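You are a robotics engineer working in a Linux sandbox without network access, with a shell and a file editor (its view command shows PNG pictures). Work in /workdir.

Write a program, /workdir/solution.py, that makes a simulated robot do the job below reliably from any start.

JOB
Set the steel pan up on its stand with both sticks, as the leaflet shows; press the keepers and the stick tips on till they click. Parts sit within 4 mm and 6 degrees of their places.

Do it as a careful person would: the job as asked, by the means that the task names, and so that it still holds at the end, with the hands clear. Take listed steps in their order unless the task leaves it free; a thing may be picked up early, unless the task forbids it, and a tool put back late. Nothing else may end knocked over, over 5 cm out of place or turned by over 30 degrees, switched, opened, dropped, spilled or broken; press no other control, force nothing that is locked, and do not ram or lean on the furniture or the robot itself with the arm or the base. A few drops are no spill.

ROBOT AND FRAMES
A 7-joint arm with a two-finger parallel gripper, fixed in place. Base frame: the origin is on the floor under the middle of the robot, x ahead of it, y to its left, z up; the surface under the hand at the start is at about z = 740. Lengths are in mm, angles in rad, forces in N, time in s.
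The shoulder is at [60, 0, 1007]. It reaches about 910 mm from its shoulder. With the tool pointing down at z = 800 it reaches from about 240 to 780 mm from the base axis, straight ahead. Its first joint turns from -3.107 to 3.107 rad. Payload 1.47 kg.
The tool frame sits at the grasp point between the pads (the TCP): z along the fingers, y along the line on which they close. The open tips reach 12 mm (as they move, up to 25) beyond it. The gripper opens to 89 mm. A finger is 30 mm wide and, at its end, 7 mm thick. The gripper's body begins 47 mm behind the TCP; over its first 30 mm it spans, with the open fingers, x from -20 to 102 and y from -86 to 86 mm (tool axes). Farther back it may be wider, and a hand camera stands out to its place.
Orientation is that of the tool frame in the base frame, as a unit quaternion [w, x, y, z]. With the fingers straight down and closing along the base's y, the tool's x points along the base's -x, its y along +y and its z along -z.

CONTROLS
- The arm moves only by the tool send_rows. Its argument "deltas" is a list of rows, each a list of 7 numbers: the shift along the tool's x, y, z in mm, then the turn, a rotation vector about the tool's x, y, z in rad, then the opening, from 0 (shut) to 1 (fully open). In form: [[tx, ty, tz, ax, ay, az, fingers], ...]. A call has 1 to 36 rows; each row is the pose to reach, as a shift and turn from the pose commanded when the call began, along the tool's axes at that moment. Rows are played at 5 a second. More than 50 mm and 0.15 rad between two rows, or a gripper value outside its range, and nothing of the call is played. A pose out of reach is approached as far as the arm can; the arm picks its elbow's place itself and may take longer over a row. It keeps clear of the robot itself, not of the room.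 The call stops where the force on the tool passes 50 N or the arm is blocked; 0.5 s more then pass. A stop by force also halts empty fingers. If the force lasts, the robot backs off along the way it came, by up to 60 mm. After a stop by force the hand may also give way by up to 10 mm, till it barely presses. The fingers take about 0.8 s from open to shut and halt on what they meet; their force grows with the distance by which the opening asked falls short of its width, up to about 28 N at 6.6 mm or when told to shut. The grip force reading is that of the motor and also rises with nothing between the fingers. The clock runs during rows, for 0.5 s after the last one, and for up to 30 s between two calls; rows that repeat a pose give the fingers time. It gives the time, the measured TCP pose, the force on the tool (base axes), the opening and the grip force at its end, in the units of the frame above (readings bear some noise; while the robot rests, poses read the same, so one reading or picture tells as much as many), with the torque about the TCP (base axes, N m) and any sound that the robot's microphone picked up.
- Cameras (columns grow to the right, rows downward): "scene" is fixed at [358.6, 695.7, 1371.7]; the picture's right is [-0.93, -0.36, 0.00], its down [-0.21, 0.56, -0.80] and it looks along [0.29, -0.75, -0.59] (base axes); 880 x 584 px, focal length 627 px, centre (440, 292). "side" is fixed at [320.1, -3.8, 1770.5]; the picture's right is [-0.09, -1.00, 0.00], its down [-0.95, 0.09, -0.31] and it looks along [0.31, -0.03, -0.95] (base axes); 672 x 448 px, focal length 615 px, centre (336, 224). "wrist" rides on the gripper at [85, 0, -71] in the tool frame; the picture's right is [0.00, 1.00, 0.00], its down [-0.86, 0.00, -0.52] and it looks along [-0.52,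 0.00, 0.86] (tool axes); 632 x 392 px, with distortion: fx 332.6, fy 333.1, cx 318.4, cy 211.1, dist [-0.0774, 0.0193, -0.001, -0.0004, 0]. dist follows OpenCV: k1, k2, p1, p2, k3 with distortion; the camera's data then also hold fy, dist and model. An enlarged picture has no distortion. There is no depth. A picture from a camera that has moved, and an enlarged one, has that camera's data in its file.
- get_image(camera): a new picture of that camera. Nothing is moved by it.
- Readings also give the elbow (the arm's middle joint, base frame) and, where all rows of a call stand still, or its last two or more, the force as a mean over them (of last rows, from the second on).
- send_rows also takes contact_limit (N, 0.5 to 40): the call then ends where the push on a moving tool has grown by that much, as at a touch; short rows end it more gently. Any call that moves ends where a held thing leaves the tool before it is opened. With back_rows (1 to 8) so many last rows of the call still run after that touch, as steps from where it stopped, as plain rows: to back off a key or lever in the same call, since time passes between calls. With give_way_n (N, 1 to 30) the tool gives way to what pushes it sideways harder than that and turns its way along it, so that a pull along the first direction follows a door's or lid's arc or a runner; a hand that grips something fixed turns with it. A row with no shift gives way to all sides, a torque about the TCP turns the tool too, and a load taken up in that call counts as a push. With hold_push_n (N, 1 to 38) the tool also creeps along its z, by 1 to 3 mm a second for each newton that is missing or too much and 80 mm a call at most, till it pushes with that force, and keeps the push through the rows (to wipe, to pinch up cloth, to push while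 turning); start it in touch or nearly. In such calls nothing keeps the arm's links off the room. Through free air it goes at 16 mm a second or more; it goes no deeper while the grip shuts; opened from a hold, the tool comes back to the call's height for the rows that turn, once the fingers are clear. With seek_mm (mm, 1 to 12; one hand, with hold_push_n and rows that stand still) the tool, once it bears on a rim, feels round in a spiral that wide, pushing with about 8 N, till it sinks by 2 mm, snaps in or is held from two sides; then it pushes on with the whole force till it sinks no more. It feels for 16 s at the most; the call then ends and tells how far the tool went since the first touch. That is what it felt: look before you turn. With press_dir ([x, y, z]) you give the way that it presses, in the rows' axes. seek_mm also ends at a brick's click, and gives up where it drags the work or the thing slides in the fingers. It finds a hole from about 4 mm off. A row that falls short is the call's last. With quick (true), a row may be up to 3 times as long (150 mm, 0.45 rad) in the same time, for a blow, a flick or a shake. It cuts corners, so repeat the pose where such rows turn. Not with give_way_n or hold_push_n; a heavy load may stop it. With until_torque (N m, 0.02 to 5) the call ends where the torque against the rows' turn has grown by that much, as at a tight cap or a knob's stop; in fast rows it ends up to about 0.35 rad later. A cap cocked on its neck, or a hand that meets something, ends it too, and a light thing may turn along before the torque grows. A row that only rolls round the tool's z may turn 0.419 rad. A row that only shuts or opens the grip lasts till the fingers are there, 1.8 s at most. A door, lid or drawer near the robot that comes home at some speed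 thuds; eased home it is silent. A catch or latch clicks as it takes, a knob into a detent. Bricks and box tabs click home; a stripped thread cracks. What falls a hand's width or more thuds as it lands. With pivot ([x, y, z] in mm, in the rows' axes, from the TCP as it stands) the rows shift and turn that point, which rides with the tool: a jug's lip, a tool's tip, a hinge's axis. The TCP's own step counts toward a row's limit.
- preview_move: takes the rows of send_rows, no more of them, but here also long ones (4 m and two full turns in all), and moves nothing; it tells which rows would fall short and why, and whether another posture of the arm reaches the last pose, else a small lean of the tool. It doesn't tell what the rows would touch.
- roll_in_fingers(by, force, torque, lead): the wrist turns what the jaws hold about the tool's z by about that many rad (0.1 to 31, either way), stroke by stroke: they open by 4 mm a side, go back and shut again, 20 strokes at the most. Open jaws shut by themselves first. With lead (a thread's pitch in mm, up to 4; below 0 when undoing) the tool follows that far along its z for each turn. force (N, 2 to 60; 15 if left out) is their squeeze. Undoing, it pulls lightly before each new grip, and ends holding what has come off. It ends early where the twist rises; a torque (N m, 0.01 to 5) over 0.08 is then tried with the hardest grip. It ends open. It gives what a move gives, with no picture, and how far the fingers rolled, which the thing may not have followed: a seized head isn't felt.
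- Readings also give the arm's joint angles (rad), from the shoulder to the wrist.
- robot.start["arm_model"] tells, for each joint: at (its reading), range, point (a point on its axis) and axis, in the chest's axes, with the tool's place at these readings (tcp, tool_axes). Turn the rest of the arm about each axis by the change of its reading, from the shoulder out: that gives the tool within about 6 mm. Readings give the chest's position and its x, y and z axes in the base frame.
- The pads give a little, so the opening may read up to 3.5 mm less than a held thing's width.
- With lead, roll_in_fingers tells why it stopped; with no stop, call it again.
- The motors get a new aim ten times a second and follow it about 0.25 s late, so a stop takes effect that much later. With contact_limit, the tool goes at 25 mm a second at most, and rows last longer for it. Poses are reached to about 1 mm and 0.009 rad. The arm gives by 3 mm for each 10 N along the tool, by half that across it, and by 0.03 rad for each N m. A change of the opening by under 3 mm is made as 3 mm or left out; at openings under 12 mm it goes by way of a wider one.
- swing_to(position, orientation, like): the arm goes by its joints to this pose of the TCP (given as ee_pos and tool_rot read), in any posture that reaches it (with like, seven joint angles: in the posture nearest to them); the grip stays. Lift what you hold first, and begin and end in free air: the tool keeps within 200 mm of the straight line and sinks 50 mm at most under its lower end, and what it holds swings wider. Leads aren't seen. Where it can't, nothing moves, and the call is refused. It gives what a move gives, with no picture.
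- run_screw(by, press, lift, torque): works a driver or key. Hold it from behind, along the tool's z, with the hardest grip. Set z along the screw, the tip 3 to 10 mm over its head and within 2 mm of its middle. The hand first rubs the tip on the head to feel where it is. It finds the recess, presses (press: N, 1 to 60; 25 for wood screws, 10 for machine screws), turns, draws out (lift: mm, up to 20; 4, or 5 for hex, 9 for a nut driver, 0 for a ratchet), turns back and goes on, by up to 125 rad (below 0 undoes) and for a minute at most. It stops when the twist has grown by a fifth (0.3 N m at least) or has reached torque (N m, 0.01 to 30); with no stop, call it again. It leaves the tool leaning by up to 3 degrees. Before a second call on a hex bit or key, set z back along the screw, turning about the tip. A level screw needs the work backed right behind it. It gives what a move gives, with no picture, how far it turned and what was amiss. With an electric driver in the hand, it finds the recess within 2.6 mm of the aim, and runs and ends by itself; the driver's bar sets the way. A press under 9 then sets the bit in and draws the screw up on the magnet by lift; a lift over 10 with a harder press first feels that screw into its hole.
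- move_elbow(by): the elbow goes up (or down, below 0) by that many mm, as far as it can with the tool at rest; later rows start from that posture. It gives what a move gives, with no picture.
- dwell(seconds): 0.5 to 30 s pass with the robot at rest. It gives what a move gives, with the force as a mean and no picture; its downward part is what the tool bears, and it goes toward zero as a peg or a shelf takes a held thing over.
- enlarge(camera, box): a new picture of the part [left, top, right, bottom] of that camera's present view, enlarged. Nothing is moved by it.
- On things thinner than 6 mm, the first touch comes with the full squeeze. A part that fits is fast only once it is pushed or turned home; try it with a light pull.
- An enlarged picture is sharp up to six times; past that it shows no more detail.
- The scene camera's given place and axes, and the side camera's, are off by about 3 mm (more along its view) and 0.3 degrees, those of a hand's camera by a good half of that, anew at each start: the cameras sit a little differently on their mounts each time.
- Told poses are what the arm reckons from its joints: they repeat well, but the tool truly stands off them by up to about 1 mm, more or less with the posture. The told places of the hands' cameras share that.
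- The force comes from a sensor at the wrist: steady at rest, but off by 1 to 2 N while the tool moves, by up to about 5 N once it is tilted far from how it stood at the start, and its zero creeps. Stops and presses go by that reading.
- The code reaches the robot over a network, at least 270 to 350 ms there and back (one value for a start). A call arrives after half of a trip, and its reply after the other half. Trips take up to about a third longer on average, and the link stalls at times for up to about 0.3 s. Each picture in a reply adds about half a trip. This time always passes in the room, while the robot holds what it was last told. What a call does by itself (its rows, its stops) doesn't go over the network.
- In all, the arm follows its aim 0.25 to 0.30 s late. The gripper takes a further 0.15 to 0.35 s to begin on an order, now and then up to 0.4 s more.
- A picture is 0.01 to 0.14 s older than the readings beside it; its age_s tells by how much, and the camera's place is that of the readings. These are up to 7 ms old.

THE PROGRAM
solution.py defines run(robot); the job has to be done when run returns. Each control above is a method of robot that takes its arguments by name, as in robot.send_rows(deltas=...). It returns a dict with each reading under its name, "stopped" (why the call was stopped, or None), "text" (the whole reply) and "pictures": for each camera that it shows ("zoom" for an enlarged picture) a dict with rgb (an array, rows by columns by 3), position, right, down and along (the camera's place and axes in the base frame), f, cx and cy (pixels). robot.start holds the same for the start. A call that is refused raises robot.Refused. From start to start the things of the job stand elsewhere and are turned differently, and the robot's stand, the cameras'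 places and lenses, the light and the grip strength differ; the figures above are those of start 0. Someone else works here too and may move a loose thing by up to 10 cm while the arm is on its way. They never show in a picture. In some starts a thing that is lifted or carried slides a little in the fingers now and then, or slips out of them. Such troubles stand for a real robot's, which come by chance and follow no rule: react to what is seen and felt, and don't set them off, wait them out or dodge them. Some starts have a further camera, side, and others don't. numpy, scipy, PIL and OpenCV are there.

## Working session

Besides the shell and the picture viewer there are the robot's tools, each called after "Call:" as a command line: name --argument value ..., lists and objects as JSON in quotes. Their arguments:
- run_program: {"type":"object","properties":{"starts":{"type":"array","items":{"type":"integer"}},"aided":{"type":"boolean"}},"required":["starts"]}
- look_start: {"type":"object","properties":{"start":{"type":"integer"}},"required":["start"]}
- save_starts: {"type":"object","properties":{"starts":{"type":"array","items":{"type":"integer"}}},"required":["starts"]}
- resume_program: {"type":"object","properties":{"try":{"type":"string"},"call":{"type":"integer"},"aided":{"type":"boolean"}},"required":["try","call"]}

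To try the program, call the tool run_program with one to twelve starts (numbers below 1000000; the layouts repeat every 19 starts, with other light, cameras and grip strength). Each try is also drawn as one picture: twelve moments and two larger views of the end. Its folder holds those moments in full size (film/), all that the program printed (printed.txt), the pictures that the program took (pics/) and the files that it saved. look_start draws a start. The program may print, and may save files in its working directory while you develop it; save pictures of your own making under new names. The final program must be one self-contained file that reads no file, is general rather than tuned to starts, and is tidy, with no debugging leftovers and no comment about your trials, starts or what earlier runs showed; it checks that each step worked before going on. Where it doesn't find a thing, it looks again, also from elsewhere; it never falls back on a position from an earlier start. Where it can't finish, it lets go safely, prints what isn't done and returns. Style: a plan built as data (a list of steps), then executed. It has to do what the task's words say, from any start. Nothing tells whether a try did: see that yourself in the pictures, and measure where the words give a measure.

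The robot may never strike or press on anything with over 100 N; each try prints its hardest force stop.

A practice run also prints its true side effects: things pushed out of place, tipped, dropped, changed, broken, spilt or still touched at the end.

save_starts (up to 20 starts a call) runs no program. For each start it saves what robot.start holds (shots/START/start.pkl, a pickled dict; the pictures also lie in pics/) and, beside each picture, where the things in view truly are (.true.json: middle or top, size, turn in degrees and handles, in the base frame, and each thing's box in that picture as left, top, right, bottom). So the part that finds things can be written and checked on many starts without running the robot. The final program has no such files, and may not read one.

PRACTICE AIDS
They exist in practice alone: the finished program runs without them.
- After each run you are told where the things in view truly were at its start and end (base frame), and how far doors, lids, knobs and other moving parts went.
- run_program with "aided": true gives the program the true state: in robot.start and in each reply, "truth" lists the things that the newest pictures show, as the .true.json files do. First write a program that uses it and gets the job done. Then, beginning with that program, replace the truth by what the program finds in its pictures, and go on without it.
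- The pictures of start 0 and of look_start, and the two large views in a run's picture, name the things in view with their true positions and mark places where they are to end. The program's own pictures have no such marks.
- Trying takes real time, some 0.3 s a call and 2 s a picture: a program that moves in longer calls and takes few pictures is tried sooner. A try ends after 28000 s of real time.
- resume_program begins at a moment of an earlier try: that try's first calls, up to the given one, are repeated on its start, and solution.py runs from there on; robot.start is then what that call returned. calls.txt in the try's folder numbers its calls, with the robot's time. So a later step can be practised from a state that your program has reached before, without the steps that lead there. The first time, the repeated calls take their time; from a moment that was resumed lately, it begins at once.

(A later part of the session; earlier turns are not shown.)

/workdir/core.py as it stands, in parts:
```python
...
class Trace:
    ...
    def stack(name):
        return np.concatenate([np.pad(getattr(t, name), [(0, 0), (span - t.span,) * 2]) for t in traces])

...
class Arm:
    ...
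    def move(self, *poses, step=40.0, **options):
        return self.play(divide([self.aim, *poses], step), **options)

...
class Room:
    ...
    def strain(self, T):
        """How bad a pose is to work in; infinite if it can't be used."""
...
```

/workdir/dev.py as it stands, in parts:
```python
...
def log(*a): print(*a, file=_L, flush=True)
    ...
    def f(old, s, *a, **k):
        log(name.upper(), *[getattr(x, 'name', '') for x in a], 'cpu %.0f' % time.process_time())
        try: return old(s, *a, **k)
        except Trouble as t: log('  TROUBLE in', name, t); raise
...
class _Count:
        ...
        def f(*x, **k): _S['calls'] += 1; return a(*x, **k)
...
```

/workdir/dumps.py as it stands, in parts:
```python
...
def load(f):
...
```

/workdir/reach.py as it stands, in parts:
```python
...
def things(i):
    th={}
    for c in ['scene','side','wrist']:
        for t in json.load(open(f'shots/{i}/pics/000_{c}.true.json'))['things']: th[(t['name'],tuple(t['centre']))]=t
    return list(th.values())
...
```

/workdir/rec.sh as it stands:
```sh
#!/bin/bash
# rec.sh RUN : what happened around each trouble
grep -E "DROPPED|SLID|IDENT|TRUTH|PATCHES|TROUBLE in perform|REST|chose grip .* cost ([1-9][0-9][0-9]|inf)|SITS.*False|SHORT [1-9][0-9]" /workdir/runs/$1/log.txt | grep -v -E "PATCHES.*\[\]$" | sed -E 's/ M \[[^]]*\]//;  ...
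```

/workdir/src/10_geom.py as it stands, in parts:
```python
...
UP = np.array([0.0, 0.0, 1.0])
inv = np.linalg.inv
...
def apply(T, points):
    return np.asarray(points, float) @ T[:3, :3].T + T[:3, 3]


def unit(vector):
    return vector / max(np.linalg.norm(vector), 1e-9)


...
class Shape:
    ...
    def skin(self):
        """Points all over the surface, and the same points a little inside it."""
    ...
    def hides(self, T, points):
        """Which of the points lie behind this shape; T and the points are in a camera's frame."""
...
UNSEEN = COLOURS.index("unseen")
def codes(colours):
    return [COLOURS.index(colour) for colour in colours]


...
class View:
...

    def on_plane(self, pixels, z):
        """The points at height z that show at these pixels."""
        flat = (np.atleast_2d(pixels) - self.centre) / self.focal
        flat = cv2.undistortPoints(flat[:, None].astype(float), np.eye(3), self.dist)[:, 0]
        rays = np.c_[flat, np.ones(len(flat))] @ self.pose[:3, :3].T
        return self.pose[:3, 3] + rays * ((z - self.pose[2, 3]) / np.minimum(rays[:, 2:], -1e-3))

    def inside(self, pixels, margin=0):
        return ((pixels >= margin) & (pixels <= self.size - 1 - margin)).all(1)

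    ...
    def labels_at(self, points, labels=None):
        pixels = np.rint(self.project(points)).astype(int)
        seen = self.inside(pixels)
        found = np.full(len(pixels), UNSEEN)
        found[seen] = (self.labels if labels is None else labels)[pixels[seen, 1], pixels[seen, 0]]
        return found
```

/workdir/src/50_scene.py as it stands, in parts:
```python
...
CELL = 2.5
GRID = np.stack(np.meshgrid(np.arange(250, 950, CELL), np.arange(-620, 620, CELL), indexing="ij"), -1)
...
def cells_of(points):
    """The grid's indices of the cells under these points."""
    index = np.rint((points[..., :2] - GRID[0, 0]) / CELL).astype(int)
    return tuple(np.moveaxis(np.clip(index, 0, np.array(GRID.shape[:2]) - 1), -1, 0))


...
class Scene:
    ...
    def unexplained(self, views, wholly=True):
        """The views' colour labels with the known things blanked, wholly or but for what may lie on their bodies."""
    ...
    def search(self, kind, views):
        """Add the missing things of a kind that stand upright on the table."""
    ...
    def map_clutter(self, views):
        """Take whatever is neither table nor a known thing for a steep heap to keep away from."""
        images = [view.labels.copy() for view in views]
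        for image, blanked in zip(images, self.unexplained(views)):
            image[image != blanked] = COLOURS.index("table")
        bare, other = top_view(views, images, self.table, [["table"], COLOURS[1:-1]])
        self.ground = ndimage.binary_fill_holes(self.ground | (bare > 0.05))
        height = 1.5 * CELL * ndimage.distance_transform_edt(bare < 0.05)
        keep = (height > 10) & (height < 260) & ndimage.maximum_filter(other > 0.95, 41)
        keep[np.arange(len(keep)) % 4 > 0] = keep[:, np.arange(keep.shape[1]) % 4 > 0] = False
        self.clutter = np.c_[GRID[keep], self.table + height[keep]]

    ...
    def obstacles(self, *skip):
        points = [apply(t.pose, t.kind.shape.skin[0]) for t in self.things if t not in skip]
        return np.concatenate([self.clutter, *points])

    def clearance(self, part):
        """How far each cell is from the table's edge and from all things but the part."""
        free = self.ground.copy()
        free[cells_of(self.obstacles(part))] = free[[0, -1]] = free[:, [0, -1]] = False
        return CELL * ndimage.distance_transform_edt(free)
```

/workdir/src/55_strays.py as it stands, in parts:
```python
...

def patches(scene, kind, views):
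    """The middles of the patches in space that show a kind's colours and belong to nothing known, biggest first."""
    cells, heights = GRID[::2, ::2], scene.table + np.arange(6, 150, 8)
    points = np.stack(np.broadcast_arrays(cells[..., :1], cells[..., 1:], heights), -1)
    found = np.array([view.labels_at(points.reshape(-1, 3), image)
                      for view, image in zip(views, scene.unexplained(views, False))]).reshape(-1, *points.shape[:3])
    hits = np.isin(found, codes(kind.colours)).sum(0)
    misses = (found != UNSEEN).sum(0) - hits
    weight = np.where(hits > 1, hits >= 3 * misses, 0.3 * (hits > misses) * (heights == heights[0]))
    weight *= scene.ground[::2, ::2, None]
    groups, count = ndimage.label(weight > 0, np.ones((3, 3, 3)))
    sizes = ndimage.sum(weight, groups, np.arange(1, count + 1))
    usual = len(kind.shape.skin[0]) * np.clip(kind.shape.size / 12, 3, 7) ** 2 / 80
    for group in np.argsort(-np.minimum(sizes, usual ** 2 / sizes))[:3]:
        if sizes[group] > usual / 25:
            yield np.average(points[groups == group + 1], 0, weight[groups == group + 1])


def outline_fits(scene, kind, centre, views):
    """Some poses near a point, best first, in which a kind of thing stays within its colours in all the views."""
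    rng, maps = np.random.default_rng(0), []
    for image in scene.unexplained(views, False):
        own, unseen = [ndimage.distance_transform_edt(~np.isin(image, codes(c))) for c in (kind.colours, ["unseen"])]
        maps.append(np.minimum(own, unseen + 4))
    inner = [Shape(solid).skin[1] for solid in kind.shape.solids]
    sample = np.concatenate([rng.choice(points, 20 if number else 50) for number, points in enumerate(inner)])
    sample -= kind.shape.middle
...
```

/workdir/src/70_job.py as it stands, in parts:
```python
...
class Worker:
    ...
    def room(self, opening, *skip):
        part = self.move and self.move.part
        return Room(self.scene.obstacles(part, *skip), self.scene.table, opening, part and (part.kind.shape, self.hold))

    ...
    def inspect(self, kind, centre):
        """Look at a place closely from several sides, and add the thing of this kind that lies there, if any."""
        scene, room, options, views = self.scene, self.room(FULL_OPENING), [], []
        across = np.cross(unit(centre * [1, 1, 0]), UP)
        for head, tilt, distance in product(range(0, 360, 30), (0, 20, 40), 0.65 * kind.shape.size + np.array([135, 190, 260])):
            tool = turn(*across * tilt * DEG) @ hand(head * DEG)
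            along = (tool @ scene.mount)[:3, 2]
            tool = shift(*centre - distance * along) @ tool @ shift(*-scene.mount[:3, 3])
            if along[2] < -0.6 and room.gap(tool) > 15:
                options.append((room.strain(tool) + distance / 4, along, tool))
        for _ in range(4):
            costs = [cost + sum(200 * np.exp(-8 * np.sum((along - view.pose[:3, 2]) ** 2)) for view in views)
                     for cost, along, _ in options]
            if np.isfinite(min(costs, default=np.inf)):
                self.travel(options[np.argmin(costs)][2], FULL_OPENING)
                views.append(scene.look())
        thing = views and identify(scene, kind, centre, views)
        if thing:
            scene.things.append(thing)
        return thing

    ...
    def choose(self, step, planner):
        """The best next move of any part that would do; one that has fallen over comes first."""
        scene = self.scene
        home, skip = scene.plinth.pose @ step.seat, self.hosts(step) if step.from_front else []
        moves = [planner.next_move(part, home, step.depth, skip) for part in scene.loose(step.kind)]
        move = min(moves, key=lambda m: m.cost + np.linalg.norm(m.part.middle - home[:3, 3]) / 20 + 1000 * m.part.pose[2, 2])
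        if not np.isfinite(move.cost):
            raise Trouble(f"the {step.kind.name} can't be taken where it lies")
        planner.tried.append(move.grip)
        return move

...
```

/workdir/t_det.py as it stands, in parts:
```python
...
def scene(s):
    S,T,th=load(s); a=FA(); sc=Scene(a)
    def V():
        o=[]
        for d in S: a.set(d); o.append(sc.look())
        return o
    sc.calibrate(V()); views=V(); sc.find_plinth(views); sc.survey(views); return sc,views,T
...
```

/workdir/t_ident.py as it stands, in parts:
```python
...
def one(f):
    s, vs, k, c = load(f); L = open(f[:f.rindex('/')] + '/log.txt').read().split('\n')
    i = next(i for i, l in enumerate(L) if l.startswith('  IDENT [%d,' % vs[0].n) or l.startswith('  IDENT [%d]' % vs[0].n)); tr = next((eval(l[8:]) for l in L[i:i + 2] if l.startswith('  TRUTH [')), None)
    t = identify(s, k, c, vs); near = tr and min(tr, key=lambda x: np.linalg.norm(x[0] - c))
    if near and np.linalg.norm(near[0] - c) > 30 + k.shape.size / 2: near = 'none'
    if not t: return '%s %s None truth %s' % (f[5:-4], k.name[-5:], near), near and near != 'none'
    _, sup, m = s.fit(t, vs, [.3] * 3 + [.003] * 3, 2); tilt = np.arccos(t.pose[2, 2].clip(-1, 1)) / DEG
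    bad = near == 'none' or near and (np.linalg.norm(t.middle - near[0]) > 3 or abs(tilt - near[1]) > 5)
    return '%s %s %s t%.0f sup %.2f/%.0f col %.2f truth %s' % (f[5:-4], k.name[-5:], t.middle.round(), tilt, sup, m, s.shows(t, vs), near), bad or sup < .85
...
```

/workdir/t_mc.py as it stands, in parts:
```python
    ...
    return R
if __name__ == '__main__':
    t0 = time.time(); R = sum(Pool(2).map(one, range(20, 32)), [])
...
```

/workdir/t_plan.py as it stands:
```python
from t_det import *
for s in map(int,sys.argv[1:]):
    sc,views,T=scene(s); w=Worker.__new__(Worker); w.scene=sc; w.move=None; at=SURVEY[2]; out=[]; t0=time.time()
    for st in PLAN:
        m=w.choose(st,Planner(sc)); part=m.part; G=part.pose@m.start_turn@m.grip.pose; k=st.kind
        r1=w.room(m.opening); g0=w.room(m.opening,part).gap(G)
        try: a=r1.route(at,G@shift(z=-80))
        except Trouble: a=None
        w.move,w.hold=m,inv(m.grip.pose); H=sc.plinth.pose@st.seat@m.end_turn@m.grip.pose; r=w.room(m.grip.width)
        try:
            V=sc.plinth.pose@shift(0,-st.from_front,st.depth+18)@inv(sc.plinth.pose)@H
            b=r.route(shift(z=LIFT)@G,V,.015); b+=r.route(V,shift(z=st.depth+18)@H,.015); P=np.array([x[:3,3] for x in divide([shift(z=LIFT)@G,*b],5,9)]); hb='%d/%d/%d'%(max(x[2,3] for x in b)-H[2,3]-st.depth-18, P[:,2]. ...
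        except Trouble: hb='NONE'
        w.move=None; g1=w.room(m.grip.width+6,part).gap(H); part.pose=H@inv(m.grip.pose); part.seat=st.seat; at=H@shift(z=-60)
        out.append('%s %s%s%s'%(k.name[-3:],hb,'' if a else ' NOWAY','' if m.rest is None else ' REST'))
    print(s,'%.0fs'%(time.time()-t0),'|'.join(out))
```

```bash
cd /workdir && python3 - <<'E'
p='src/55_strays.py'; s=open(p).read()
old=s[s.index('def patches'):s.index('def outline_fits')]
new='''def patches(scene, kind, views):
    """The middles of the patches in space that show a kind's colours and belong to nothing known.

    Those of about its size come first, and those with the bare table all round them."""
    cells, heights = GRID[::2, ::2], np.arange(6, 150, 8)
    points = np.stack(np.broadcast_arrays(cells[..., :1], cells[..., 1:], scene.table + heights), -1)
    found = np.array([view.labels_at(points.reshape(-1, 3), image).reshape(points.shape[:3])
                      for view, image in zip(views, scene.unexplained(views, False))])
    hits = np.isin(found, codes(kind.colours)).sum(0)
    misses = (found != UNSEEN).sum(0) - hits
    inland = CELL * ndimage.distance_transform_edt(scene.ground)[::2, ::2, None]
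    weight = np.where(hits > 1, hits >= 3 * misses, 0.3 * (hits > misses) * (heights == heights[0])) * (inland > 0)
    groups, count = ndimage.label(weight > 0, np.ones((3, 3, 3)))
    sizes, plain = [ndimage.sum(w, groups, np.arange(1, count + 1)) for w in (weight, weight * (inland > heights))]
    usual = len(kind.shape.skin[0]) * np.clip(kind.shape.size / 12, 3, 7) ** 2 / 80
    merits = np.minimum(sizes, usual ** 2 / sizes) * (0.05 + plain / sizes) * (sizes > usual / 25)
    for group in np.argsort(-merits)[:5]:
        if merits[group]:
            yield np.average(points[groups == group + 1], 0, weight[groups == group + 1])


'''
s=s.replace(old,new); open(p,'w').write(s)
p='src/50_scene.py'; s=open(p).read()
s=s.replace('''        self.ground = ndimage.binary_fill_holes(self.ground | (bare > 0.05))
''','''        self.ground[1:-1, 1:-1] = ndimage.binary_fill_holes(self.ground | (bare > 0.05))[1:-1, 1:-1]
''')
s=s.replace("free[cells_of(self.obstacles(part))] = free[[0, -1]] = free[:, [0, -1]] = False","free[cells_of(self.obstacles(part))] = False")
s=s.replace('''    def clearance(self, part):''','''    def hidden(self, points, camera):
        """The share of the points that known things hide from a camera."""
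        local = apply(inv(camera), points)
        return np.any([t.kind.shape.hides(inv(camera) @ t.pose, local) for t in self.things], 0).mean()

    def clearance(self, part):''')
open(p,'w').write(s)
p='src/70_job.py'; s=open(p).read()
s=s.replace('''                options.append((room.strain(tool) + distance / 4, along, tool))''','''                options.append((room.strain(tool) + distance / 4 + 300 * scene.hidden(around, tool @ scene.mount), along, tool))''')
s=s.replace('''        across = np.cross(unit(centre * [1, 1, 0]), UP)
''','''        across = np.cross(unit(centre * [1, 1, 0]), UP)
        around = centre + 8 * np.array(list(product((-1, 0, 1), (-1, 0, 1), (0, 1))))
''')
open(p,'w').write(s)
p='src/10_geom.py'; s=open(p).read()
i=s.index('    def on_plane'); j=s.index('    def inside')
print(s[i:j]); 
E
grep -n "on_plane" *.py src/*.py | grep -v -E "^(core|solution)" | cut -c1-100 | head; bash build.sh
cat > t_patch.py <<'E'
"""patches() on all recorded searches: rank of the patch at which the thing was then identified"""
from dumps import *
import glob, re
from multiprocessing import Pool
def one(f):
    s, vs, k, c = load(f); s.ground[[0, -1]] = s.ground[:, [0, -1]] = False
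    P = list(patches(s, k, vs)); L = open(f[:f.rindex('/')] + '/log.txt').read().split('\n')
    got = [re.search(r'-> \(array\(\[([^]]*)\]', l) for l in L if l.startswith('  IDENT [') and int(re.search(r'\d+', l).group()) in range(vs[-1].n, vs[-1].n + 14) and ' %s near' % k.name in l]
    got = [np.array(eval(g.group(1))) for g in got if g]
    return '%s n%d %s %s' % (f[5:-4], len(P), [next((i for i, p in enumerate(P) if np.linalg.norm(p - g) < 20 + k.shape.size / 2), '-') for g in got], '' if got else [p.round().astype(int).tolist() for p in P])
if __name__ == '__main__':
    print('\n'.join(Pool(2).map(one, sorted(sum([glob.glob('runs/%s/patch*.pkl' % p) for p in sys.argv[1:]], [])))))
E
python3 t_patch.py '0*'
```

```text
    def on_plane(self, pixels, z):
        """The points at height z that show at these pixels."""
        flat = (np.atleast_2d(pixels) - self.centre) / self.focal
        flat = cv2.undistortPoints(flat[:, None].astype(float), np.eye(3), self.dist)[:, 0]
        rays = np.c_[flat, np.ones(len(flat))] @ self.pose[:3, :3].T
        return self.pose[:3, 3] + rays * ((z - self.pose[2, 3]) / np.minimum(rays[:, 2:], -1e-3))


src/10_geom.py:186:    def on_plane(self, pixels, z):
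021_start14/patch039_per n5 [0] 
021_start14/patch069_tip n0 [] []
021_start14/patch086_tip n3 [0] 
021_start17/patch020_ace n2 [1] 
022_start0/patch015_ost n1 [0] 
022_start1/patch010_ost n1 [0] 
022_start2/patch015_ost n1 [0] 
023_start1/patch003_ost n1 [0, '-'] 
024_start2/patch003_ost n1 [0, '-'] 
024_start2/patch023_ost n1 [0] 
024_start2/patch036_ost n1 [0] 
024_start2/patch049_ost n1 [0] 
024_start2/patch063_ost n1 [0, '-'] 
024_start2/patch084_ost n1 [0] 
024_start2/patch119_ost n2 [0] 
024_start2/patch119_tip n1 [0] 
025_start2/patch003_ost n1 [0, '-'] 
027_start2/patch003_ost n1 [0] 
027_start2/patch034_ost n1 [0] 
028_start2/patch003_ost n1 [0] 
028_start2/patch016_ost n1 [0] 
028_start2/patch030_ost n1 [0] 
029_start2/patch003_ost n1 [0] 
029_start2/patch050_ost n1 [0] 
029_start2/patch064_ost n1 [0] 
030_start2/patch003_ost n1 [0] 
030_start2/patch021_ost n1 [0] 
030_start2/patch056_ost n1 [0] 
033_start3/patch031_per n4 [0, '-'] 
033_start3/patch066_per n3 [0] 
033_start3/patch128_ick n3 [0, '-'] 
033_start4/patch033_per n4 [] [[506, 223, 747], [810, -78, 828], [648, 570, 746], [824, -56, 806]]
033_start4/patch050_per n5 [0] 
033_start4/patch076_ick n3 [0] 
033_start5/patch036_per n4 [0] 
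033_start5/patch052_ick n3 [0] 
033_start5/patch052_tip n2 [0] 
034_start32/patch053_tip n1 [0] 
034_start33/patch066_tip n1 [0] 
034_start35/patch053_tip n1 [0] 
034_start37/patch020_ace n1 [0] 
036_start17/patch012_ost n1 [0] 
036_start17/patch048_pan n2 [0] 
036_start17/patch068_per n4 [0] 
036_start17/patch099_ick n2 [0] 
036_start2/patch051_per n5 ['-'] 
036_start2/patch076_per n5 [] [[638, 471, 772], [849, 44, 756], [735, 135, 746], [765, 285, 746], [408, -606, 784]]
```

```bash
cd /workdir && python3 - <<'E'
p='src/10_geom.py'; s=open(p).read()
i=s.index('    def on_plane'); j=s.index('    def inside')
s=s[:i]+s[j:]; open(p,'w').write(s)
p='src/70_job.py'; s=open(p).read()
s=s.replace('''        if not np.isfinite(move.cost):
''','''        if not np.isfinite(move.cost):
            scene.things.remove(move.part)
''')
open(p,'w').write(s)
E
bash build.sh; python3 t_plan.py 2>&1 | tail -15 | cut -c1-200
```

```text
(no output)
```

```bash
cd /workdir && head -20 t_plan.py | cut -c1-200; python3 t_plan.py 20 21 2>&1 | tail -30 | cut -c1-160
```

```text
from t_det import *
for s in map(int,sys.argv[1:]):
    sc,views,T=scene(s); w=Worker.__new__(Worker); w.scene=sc; w.move=None; at=SURVEY[2]; out=[]; t0=time.time()
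    for st in PLAN:
        m=w.choose(st,Planner(sc)); part=m.part; G=part.pose@m.start_turn@m.grip.pose; k=st.kind
        r1=w.room(m.opening); g0=w.room(m.opening,part).gap(G)
        try: a=r1.route(at,G@shift(z=-80))
        except Trouble: a=None
        w.move,w.hold=m,inv(m.grip.pose); H=sc.plinth.pose@st.seat@m.end_turn@m.grip.pose; r=w.room(m.grip.width)
        try:
            V=sc.plinth.pose@shift(0,-st.from_front,st.depth+18)@inv(sc.plinth.pose)@H
            b=r.route(shift(z=LIFT)@G,V,.015); b+=r.route(V,shift(z=st.depth+18)@H,.015); P=np.array([x[:3,3] for x in divide([shift(z=LIFT)@G,*b],5,9)]); hb='%d/%d/%d'%(max(x[2,3] for x in b)-H[2,3]-
        except Trouble: hb='NONE'
        w.move=None; g1=w.room(m.grip.width+6,part).gap(H); part.pose=H@inv(m.grip.pose); part.seat=st.seat; at=H@shift(z=-60)
        out.append('%s %s%s%s'%(k.name[-3:],hb,'' if a else ' NOWAY','' if m.rest is None else ' REST'))
    print(s,'%.0fs'%(time.time()-t0),'|'.join(out))
20 11s ost 0/45/515|ost 0/45/360|ace 0/155/305|pan 0/108/500|per 0/120/615|per 0/122/370|ick 99/123/670|ick 0/43/245|tip 0/91/645|tip 0/107/230
21 11s ost 0/46/485|ost 0/45/335|ace 0/148/265|pan 99/164/675|per 0/121/680|per 0/122/340|ick 99/130/615|ick 0/42/250|tip 0/152/520|tip 0/128/290
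```

Call:
run_program --starts '[40,44,52,55,59,63]'

```text
start 40: the program ran to its end; ended at 455 s after 195 calls; force stops 0; side effects: none; picture: runs/037_start40/film.png
truly, at the start (base frame, mm): steel pan plinth middle [569.0, -32.0, 766.0], turned -83.0 degrees; yellow fork post middle [733.0, 338.0, 835.0], turned -93.0 degrees; pan stick middle [727.0, 213.0, 819.0], turned -93.0 degrees; yellow fork post middle [730.0, 278.0, 835.0], turned -93.0 degrees; pan stick middle [724.0, 159.0, 819.0], turned -93.0 degrees; green brace middle [717.0, -22.0, 746.0], turned -85.0 degrees; steel pan middle [625.0, -338.0, 791.0], turned 13.0 degrees; black keeper middle [542.0, 314.0, 748.0], turned -57.0 degrees; orange stick tip middle [640.0, 251.0, 750.0], turned -69.0 degrees; black keeper middle [655.0, 350.0, 748.0], turned -75.0 degrees; orange stick tip middle [531.0, 189.0, 750.0], turned -76.0 degrees
truly, at the end (base frame, mm): steel pan plinth middle [569.0, -32.0, 766.0], turned -83.0 degrees; yellow fork post middle [556.0, 79.0, 843.0], turned -83.0 degrees; pan stick middle [514.0, 110.0, 827.0], turned -129.0 degrees; yellow fork post middle [581.0, -144.0, 843.0], turned -83.0 degrees; pan stick middle [548.0, -183.0, 827.0], turned -67.0 degrees; green brace middle [569.0, -32.0, 798.0], turned -83.0 degrees; steel pan middle [568.0, -33.0, 869.0], turned 97.0 degrees; black keeper middle [581.0, -144.0, 923.0], turned 97.0 degrees; orange stick tip middle [514.0, 110.0, 889.0], turned -123.0 degrees; black keeper middle [556.0, 79.0, 923.0], turned -83.0 degrees; orange stick tip middle [548.0, -183.0, 889.0], turned -70.0 degrees
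Done.

start 44: the program ran to its end; ended at 451 s after 191 calls; force stops 0; side effects: none; picture: runs/037_start44/film.png
truly, at the start (base frame, mm): steel pan plinth middle [605.0, -30.0, 766.0], turned -77.0 degrees; yellow fork post middle [712.0, 414.0, 835.0], turned -93.0 degrees; pan stick middle [706.0, 290.0, 819.0], turned -93.0 degrees; yellow fork post middle [709.0, 354.0, 835.0], turned -93.0 degrees; pan stick middle [703.0, 235.0, 819.0], turned -93.0 degrees; green brace middle [776.0, -30.0, 746.0], turned -86.0 degrees; steel pan middle [611.0, -366.0, 791.0], turned 25.0 degrees; black keeper middle [563.0, 416.0, 748.0], turned -109.0 degrees; orange stick tip middle [591.0, 282.0, 750.0], turned -112.0 degrees; black keeper middle [609.0, 337.0, 748.0], turned -63.0 degrees; orange stick tip middle [516.0, 182.0, 750.0], turned -126.0 degrees; post holder middle [708.0, 325.0, 758.0], turned -93.0 degrees
truly, at the end (base frame, mm): steel pan plinth middle [605.0, -30.0, 766.0], turned -77.0 degrees; yellow fork post middle [579.0, 79.0, 843.0], turned -77.0 degrees; pan stick middle [534.0, 105.0, 827.0], turned -137.0 degrees; yellow fork post middle [630.0, -139.0, 843.0], turned -77.0 degrees; pan stick middle [600.0, -183.0, 827.0], turned -79.0 degrees; green brace middle [605.0, -30.0, 798.0], turned -77.0 degrees; steel pan middle [605.0, -30.0, 869.0], turned 103.0 degrees; black keeper middle [579.0, 79.0, 923.0], turned 103.0 degrees; orange stick tip middle [534.0, 105.0, 889.0], turned -159.0 degrees; black keeper middle [630.0, -139.0, 923.0], turned 103.0 degrees; orange stick tip middle [600.0, -183.0, 890.0], turned -160.0 degrees
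Done.

start 52: the program ran to its end; ended at 430 s after 186 calls; force stops 0; side effects: none; picture: runs/037_start52/film.png
truly, at the start (base frame, mm): steel pan plinth middle [577.0, -26.0, 766.0], turned -93.0 degrees; yellow fork post middle [710.0, 392.0, 835.0], turned -94.0 degrees; pan stick middle [701.0, 267.0, 819.0], turned -94.0 degrees; yellow fork post middle [706.0, 332.0, 835.0], turned -94.0 degrees; pan stick middle [698.0, 212.0, 819.0], turned -94.0 degrees; green brace middle [757.0, -75.0, 746.0], turned -121.0 degrees; steel pan middle [603.0, -374.0, 791.0], turned -1.0 degrees; black keeper middle [628.0, 356.0, 748.0], turned -89.0 degrees; orange stick tip middle [482.0, 205.0, 750.0], turned -83.0 degrees; black keeper middle [627.0, 301.0, 748.0], turned -119.0 degrees; orange stick tip middle [524.0, 225.0, 750.0], turned -95.0 degrees; post holder middle [704.0, 302.0, 758.0], turned -94.0 degrees
truly, at the end (base frame, mm): steel pan plinth middle [577.0, -26.0, 766.0], turned -93.0 degrees; yellow fork post middle [584.0, 86.0, 843.0], turned -93.0 degrees; pan stick middle [548.0, 124.0, 827.0], turned -152.0 degrees; yellow fork post middle [571.0, -138.0, 843.0], turned -93.0 degrees; pan stick middle [531.0, -172.0, 827.0], turned -95.0 degrees; green brace middle [577.0, -26.0, 798.0], turned -93.0 degrees; steel pan middle [578.0, -27.0, 869.0], turned 87.0 degrees; black keeper middle [571.0, -138.0, 923.0], turned 87.0 degrees; orange stick tip middle [531.0, -172.0, 890.0], turned -87.0 degrees; black keeper middle [584.0, 86.0, 923.0], turned -93.0 degrees; orange stick tip middle [548.0, 124.0, 890.0], turned 173.0 degrees
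Done.

start 55: the program ran to its end; ended at 4098 s after 1401 calls; force stops 0; side effects: none; picture: runs/037_start55/film.png
truly, at the start (base frame, mm): steel pan plinth middle [635.0, -51.0, 766.0], turned -92.0 degrees; yellow fork post middle [740.0, 370.0, 835.0], turned -104.0 degrees; pan stick middle [710.0, 248.0, 819.0], turned -104.0 degrees; yellow fork post middle [725.0, 311.0, 835.0], turned -104.0 degrees; pan stick middle [697.0, 195.0, 819.0], turned -104.0 degrees; green brace middle [772.0, -43.0, 746.0], turned -89.0 degrees; steel pan middle [661.0, -369.0, 791.0], turned 14.0 degrees; black keeper middle [550.0, 316.0, 748.0], turned -127.0 degrees; orange stick tip middle [468.0, 173.0, 750.0], turned -119.0 degrees; black keeper middle [542.0, 224.0, 748.0], turned -68.0 degrees; orange stick tip middle [519.0, 145.0, 750.0], turned -78.0 degrees
truly, at the end (base frame, mm): steel pan plinth middle [637.0, -56.0, 766.0], turned -92.0 degrees; yellow fork post middle [633.0, -168.0, 843.0], turned -92.0 degrees; pan stick middle [473.0, 566.0, 745.0], turned 60.0 degrees; yellow fork post middle [678.0, 549.0, 748.0], turned -165.0 degrees; pan stick middle [498.0, 587.0, 745.0], turned 46.0 degrees; green brace middle [772.0, -43.0, 746.0], turned -89.0 degrees; steel pan middle [661.0, -369.0, 791.0], turned 14.0 degrees; black keeper middle [549.0, 317.0, 748.0], turned -127.0 degrees; orange stick tip middle [468.0, 173.0, 750.0], turned -119.0 degrees; black keeper middle [542.0, 223.0, 748.0], turned -69.0 degrees; orange stick tip middle [572.0, -13.0, 753.0], turned 60.0 degrees; post holder middle [572.0, -39.0, 782.0], turned 111.0 degrees
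right fork post: the fork post has left the fingers
right fork post: the fork post has left the fingers
right fork post: the fingers closed to 32.8 mm on the fork post
right fork post: the fork post has left the fingers
left fork post: the fork post can't be taken where it lies
left fork post: the fork post can't be taken where it lies
left fork post: the fork post can't be taken where it lies
left fork post: the fork post can't be taken where it lies
left fork post: the fork post can't be taken where it lies
left fork post: the fork post can't be taken where it lies
left fork post: the fork post can't be taken where it lies
left fork post: the fork post can't be taken where it lies
left fork post: the fork post can't be taken where it lies
left fork post: the fork post can't be taken where it lies
left fork post: the fork post can't be taken where it lies
left fork post: the fork post can't be taken where it lies
left fork post: the fork post can't be taken where it lies
left fork post: the fork post can't be taken where it lies
Not done: left fork post, brace, pan, right keeper, left keeper, right stick, left stick, right stick tip, left stick tip

start 59: the program ran to its end; ended at 443 s after 191 calls; force stops 0; side effects: none; picture: runs/037_start59/film.png
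truly, at the start (base frame, mm): steel pan plinth middle [569.0, -32.0, 766.0], turned -83.0 degrees; yellow fork post middle [733.0, 338.0, 835.0], turned -93.0 degrees; pan stick middle [727.0, 213.0, 819.0], turned -93.0 degrees; yellow fork post middle [730.0, 278.0, 835.0], turned -93.0 degrees; pan stick middle [724.0, 159.0, 819.0], turned -93.0 degrees; green brace middle [717.0, -22.0, 746.0], turned -85.0 degrees; steel pan middle [625.0, -338.0, 791.0], turned 13.0 degrees; black keeper middle [542.0, 314.0, 748.0], turned -57.0 degrees; orange stick tip middle [640.0, 251.0, 750.0], turned -69.0 degrees; black keeper middle [655.0, 350.0, 748.0], turned -75.0 degrees; orange stick tip middle [531.0, 189.0, 750.0], turned -76.0 degrees
truly, at the end (base frame, mm): steel pan plinth middle [569.0, -32.0, 766.0], turned -83.0 degrees; yellow fork post middle [555.0, 79.0, 843.0], turned -84.0 degrees; pan stick middle [514.0, 110.0, 827.0], turned -130.0 degrees; yellow fork post middle [582.0, -144.0, 843.0], turned -83.0 degrees; pan stick middle [547.0, -183.0, 827.0], turned -69.0 degrees; green brace middle [569.0, -32.0, 798.0], turned -83.0 degrees; steel pan middle [569.0, -32.0, 869.0], turned 97.0 degrees; black keeper middle [582.0, -144.0, 923.0], turned 97.0 degrees; orange stick tip middle [514.0, 110.0, 890.0], turned -154.0 degrees; black keeper middle [555.0, 79.0, 923.0], turned -84.0 degrees; orange stick tip middle [547.0, -183.0, 889.0], turned -70.0 degrees
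Done.

start 63: the program ran to its end; ended at 565 s after 237 calls; force stops 0; side effects: none; picture: runs/037_start63/film.png
truly, at the start (base frame, mm): steel pan plinth middle [605.0, -30.0, 766.0], turned -77.0 degrees; yellow fork post middle [712.0, 414.0, 835.0], turned -93.0 degrees; pan stick middle [706.0, 290.0, 819.0], turned -93.0 degrees; yellow fork post middle [709.0, 354.0, 835.0], turned -93.0 degrees; pan stick middle [703.0, 235.0, 819.0], turned -93.0 degrees; green brace middle [776.0, -30.0, 746.0], turned -86.0 degrees; steel pan middle [611.0, -366.0, 791.0], turned 25.0 degrees; black keeper middle [563.0, 416.0, 748.0], turned -109.0 degrees; orange stick tip middle [591.0, 282.0, 750.0], turned -112.0 degrees; black keeper middle [609.0, 337.0, 748.0], turned -63.0 degrees; orange stick tip middle [516.0, 182.0, 750.0], turned -126.0 degrees; post holder middle [708.0, 325.0, 758.0], turned -93.0 degrees
truly, at the end (base frame, mm): steel pan plinth middle [605.0, -30.0, 766.0], turned -77.0 degrees; yellow fork post middle [579.0, 79.0, 843.0], turned -77.0 degrees; pan stick middle [534.0, 105.0, 827.0], turned -137.0 degrees; yellow fork post middle [630.0, -139.0, 843.0], turned -77.0 degrees; pan stick middle [600.0, -183.0, 827.0], turned -77.0 degrees; green brace middle [604.0, -30.0, 798.0], turned -77.0 degrees; steel pan middle [604.0, -29.0, 869.0], turned 103.0 degrees; black keeper middle [579.0, 79.0, 923.0], turned -77.0 degrees; orange stick tip middle [534.0, 105.0, 889.0], turned 171.0 degrees; black keeper middle [630.0, -139.0, 923.0], turned 104.0 degrees; orange stick tip middle [600.0, -183.0, 889.0], turned -158.0 degrees
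left keeper: the keeper has left the fingers
Done.
```

View /workdir/runs/037_start55/film.png

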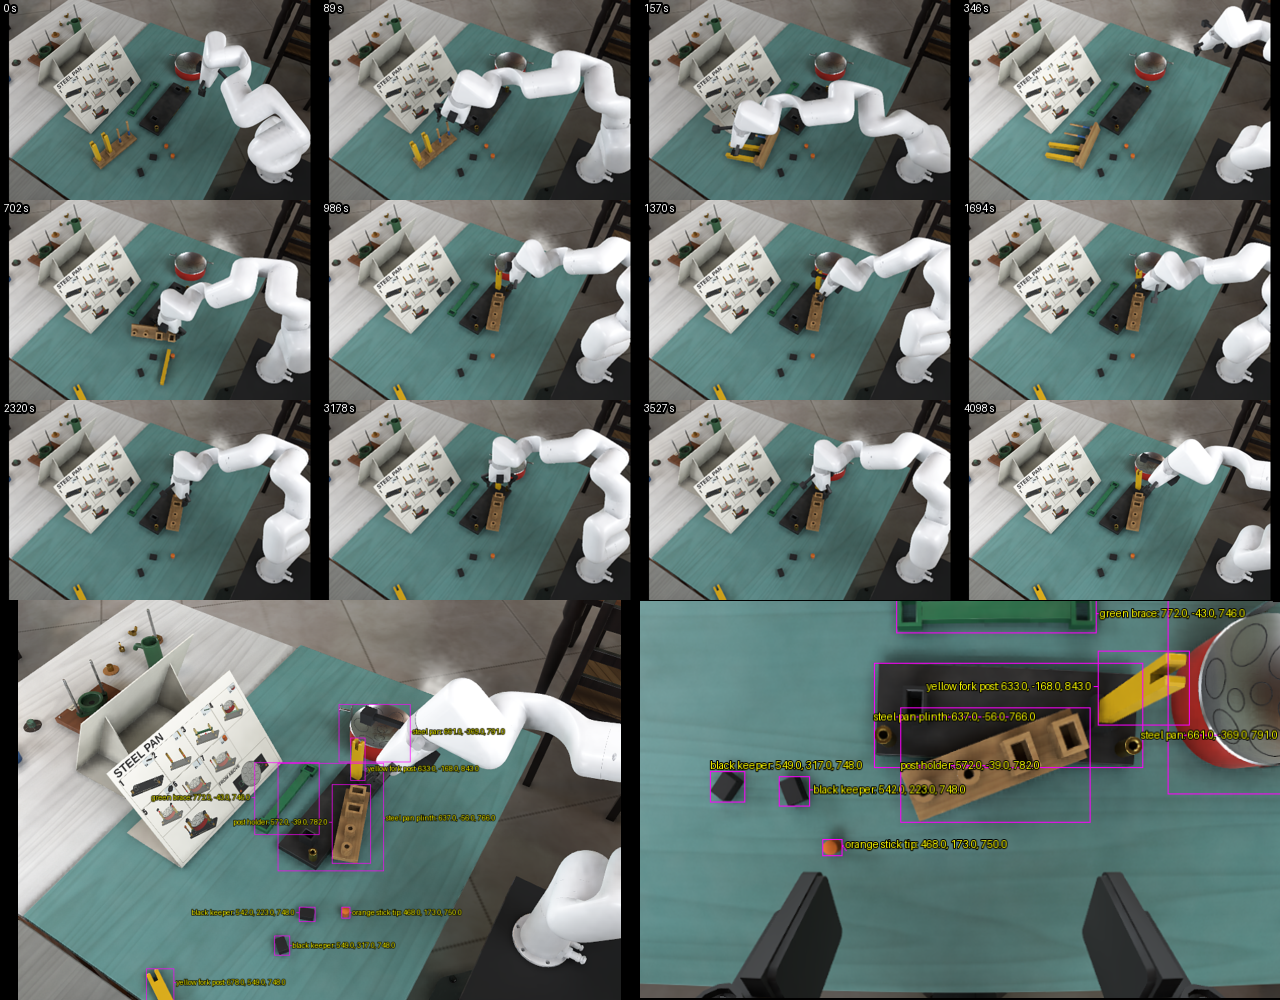

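```bash
cd /workdir; ./rec.sh 037_start55 190 | head -50
```

```text
 TROUBLE in perform the fork post has left the fingers
 PATCHES fork post [[743, 320, 857]]
 IDENT [16, 17, 18, 19] fork post near [743 320 857] -> (([725.6, 310.9, 833.9]), 'up', ([0., 0., 1]), 'z axis', ([ 0., -0., 1])) 1.8s 0.88/134 0.48/-59 0.15/-146 0.19/-149 0.22/-133 0.23/-1
 TROUBLE in perform the fork post has left the fingers
 PATCHES fork post [[724, 295, 833], [743, 356, 762], [757, 300, 764]]
 IDENT [25, 26, 27, 28] fork post near [724 295 833] -> None 1.9s 0.64/32 0.42/-40 0.67/60 0.21/-134 0.23/-127 0.16/-170 0.21/-162 0.14/-170
 IDENT [29, 30, 31, 32] fork post near [743 356 762] -> (([757.1, 301.7, 760.1]), 'up', ([ 0.02, 1 , -0.09]), 'z axis', ([ 0.93, 0.35, -0.09])) 2.0s 0.83/170 0.67/79 0.18/-204 0.38/-72 0.21/
 IDENT [33, 34, 35, 36] fork post near [757 300 764] -> None 1.5s 0.20/-136 0.16/-180 0.25/-139 0.26/-117 0.26/-97 0.19/-123 0.21/-141 0.21/-116
 PATCHES stick [[772, 227, 754], [789, 174, 752], [756, 191, 824], [711, 181, 833], [688, 298, 797]]
 IDENT [37, 38, 39, 40] stick near [772 227 754] -> (([753.2, 223.9, 756.8]), 'up', ([-0.98, -0 , 0.18]), 'z axis', ([-0.96, -0.22, 0.18])) 1.2s 0.88/89 0.75/56 0.28/-69 0.16/-68 0.11/-98
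 IDENT [41, 42, 43, 44] stick near [789 174 752] -> (([751.9, 166.8, 757.1]), 'up', ([-0.98, -0 , -0.18]), 'z axis', ([ 0.96, 0.2 , -0.18])) 1.1s 0.76/60 0.71/47 0.14/-112 0.27/-59 0.27/-50
 PATCHES fork post [[743, 356, 763]]
 IDENT [50, 51, 52, 53] fork post near [743 356 763] -> (([731.6, 354 , 761.4]), 'up', ([ 0.01, 0.99, -0.1 ]), 'z axis', ([ 0.95, 0.31, -0.1 ])) 2.0s 0.65/81 0.75/118 0.39/-70 0.39/-90 0.16/
 chose grip 44 cost 715 [694 277 779] tilt 5 cam -0.1 j [0 1.3 0 ] over 0 -> REST up [0 1 0] [475 410 767] tilt 0 cam +0.0 j [0 0.8 1.8] over 0
 TROUBLE in perform the fingers closed to 32.8 mm on the fork post
 chose grip 48 cost 734 [729 351 778] tilt 34 cam +0.6 j [0.3 0.2 0.4] over 0 -> REST up [0 1 0] [420 442 771] tilt 40 cam +0.6 j [0.7 1.2 2.3] over 0
 IDENT [72, 73, 74, 75] fork post near [416 443 771] -> (([410.4, 445.9, 761.2]), 'up', ([-0 , 0.99, -0.1 ]), 'z axis', ([-0.86, 0.49, -0.1 ])) 1.7s 0.63/58 0.78/122 0.32/-108 0.35/-136 0.30
 chose grip 33 cost 204 [403 450 777] tilt 51 cam +0.8 j [1 1.2 2.4] over 0 -> seat [ 617 -166 850] tilt 45 cam -0.7 j [1.4 0.2 1.5] over 0
 TROUBLE in perform the fork post has left the fingers
 PATCHES fork post [[461, 268, 770], [689, 543, 746]]
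 IDENT [81, 82, 83, 84] fork post near [461 268 770] -> (([467.8, 236.5, 753 ]), 'up', ([-0., 1., -0]), 'z axis', ([-0.33, 0.94, -0 ])) 1.8s 0.92/221 0.87/194 0.49/-6 0.47/-19 0.20/-12 0.18/
 IDENT [85, 86, 87, 88] fork post near [689 543 746] -> (([678.6, 549.1, 748 ]), 'up', ([-1., 0., -0]), 'z axis', ([ 0.91, -0.42, -0 ])) 1.7s 0.95/241 0.80/151 0.59/-30 0.58/-26 0.11/-149 0.
 PATCHES stick [[548, 134, 841], [508, 543, 746], [628, 592, 746], [467, 568, 746], [579, 161, 774]]
 IDENT [89, 90, 91, 92] stick near [548 134 841] -> None 1.1s 0.44/-17 0.50/-4 0.24/-44 0.10/-57 0.18/-55
 IDENT [93, 94, 95, 96] stick near [508 543 746] -> (([472.9, 565.9, 745 ]), 'up', ([-1., -0., -0]), 'z axis', ([-0.86, 0.51, -0 ])) 1.0s 0.95/117 0.93/113 0.32/-43 0.19/-80
 IDENT [97, 98, 99, 100] stick near [628 592 746] -> None 0.9s 0.89/21 1.00/40 0.26/-52
 IDENT [101, 102, 103, 104] stick near [467 568 746] -> (([497.8, 586.9, 745 ]), 'up', ([-1., 0., 0]), 'z axis', ([-0.72, 0.69, 0 ])) 0.9s 0.91/100 0.89/97 0.27/-46
 PATCHES stick tip [[530, 95, 753]]
 IDENT [105, 106, 107, 108] stick tip near [530 95 753] -> None 1.4s 0.26/-53 0.25/-45 0.31/-48 0.18/-53 0.16/-58 0.21/-53
 chose grip 33 cost 261 [466 243 769] tilt 45 cam +0.7 j [0.7 1.2 2.5] over 0 -> seat [ 618 -167 850] tilt 45 cam -0.7 j [1.4 0.2 1.5] over 0
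 TROUBLE in perform the fork post can't be taken where it lies
 PATCHES fork post [[678, 550, 746]]
 IDENT [122, 123, 124, 125] fork post near [678 550 746] -> (([678.6, 549.3, 748.8]), 'up', ([-1 , 0.03, -0 ]), 'z axis', ([ 0.91, -0.41, -0 ])) 1.8s 0.94/250 0.79/162 0.60/10 0.60/15 0.17/-
 PATCHES stick tip [[602, -122, 796], [601, -108, 842], [579, -66, 796]]
 IDENT [126, 127, 128, 129] stick tip near [ 602 -122 796] -> None 1.4s 0.41/-14 0.43/-13 0.31/-26 0.49/-8 0.47/-4 0.46/-4
 IDENT [130, 131, 132, 133] stick tip near [ 601 -108 842] -> None 1.5s 0.24/-50 0.12/-44 0.21/-50 0.17/-69 0.09/-81 0.09/-74
 IDENT [134, 135, 136, 137] stick tip near [579 -66 796] -> None 1.4s 0.32/-37 0.39/-20 0.33/-34 0.46/-17 0.20/-53
 PATCHES stick tip [[608, -137, 843], [603, -121, 795], [579, -67, 795]]
 IDENT [143, 144, 145, 146] stick tip near [ 608 -137 843] -> None 1.5s 0.23/-43 0.18/-55 0.31/-27 0.22/-41 0.27/-33 0.22/-47 0.33/-26
 IDENT [147, 148, 149, 150] stick tip near [ 603 -121 795] -> None 1.4s 0.39/-17 0.42/-12 0.36/-26 0.50/-1 0.56/-1 0.30/-28
 IDENT [151, 152, 153, 154] stick tip near [579 -67 795] -> None 1.3s 0.32/-35 0.32/-37 0.43/-27 0.33/-30 0.44/-19 0.26/-43
 TROUBLE in perform the fork post can't be taken where it lies
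 PATCHES fork post [[678, 550, 746]]
 IDENT [158, 159, 160, 161] fork post near [678 550 746] -> (([678.4, 549.1, 748.6]), 'up', ([-1 , 0.03, -0 ]), 'z axis', ([ 0.91, -0.41, -0 ])) 1.8s 0.95/253 0.80/164 0.61/6 0.61/18 0.19/-1
 PATCHES stick tip [[603, -122, 795], [601, -108, 842], [580, -67, 794]]
 IDENT [162, 163, 164, 165] stick tip near [ 603 -122 795] -> None 1.4s 0.36/-21 0.45/-8 0.45/-12 0.26/-32 0.54/5 0.54/6 0.32/-25
 IDENT [166, 167, 168, 169] stick tip near [ 601 -108 842] -> None 1.2s 0.28/-43 0.13/-81 0.19/-60 0.11/-77 0.08/-85 0.25/-44
 IDENT [170, 171, 172, 173] stick tip near [580 -67 794] -> None 1.2s 0.35/-27 0.35/-33 0.31/-37 0.49/-9 0.22/-57 0.38/-22
 PATCHES stick tip [[604, -121, 796], [608, -138, 844], [581, -66, 793], [610, -95, 878]]
 IDENT [179, 180, 181, 182] stick tip near [ 604 -121 796] -> None 1.1s 0.43/-11 0.45/-10 0.50/-9 0.57/2 0.53/5 0.56/8
```

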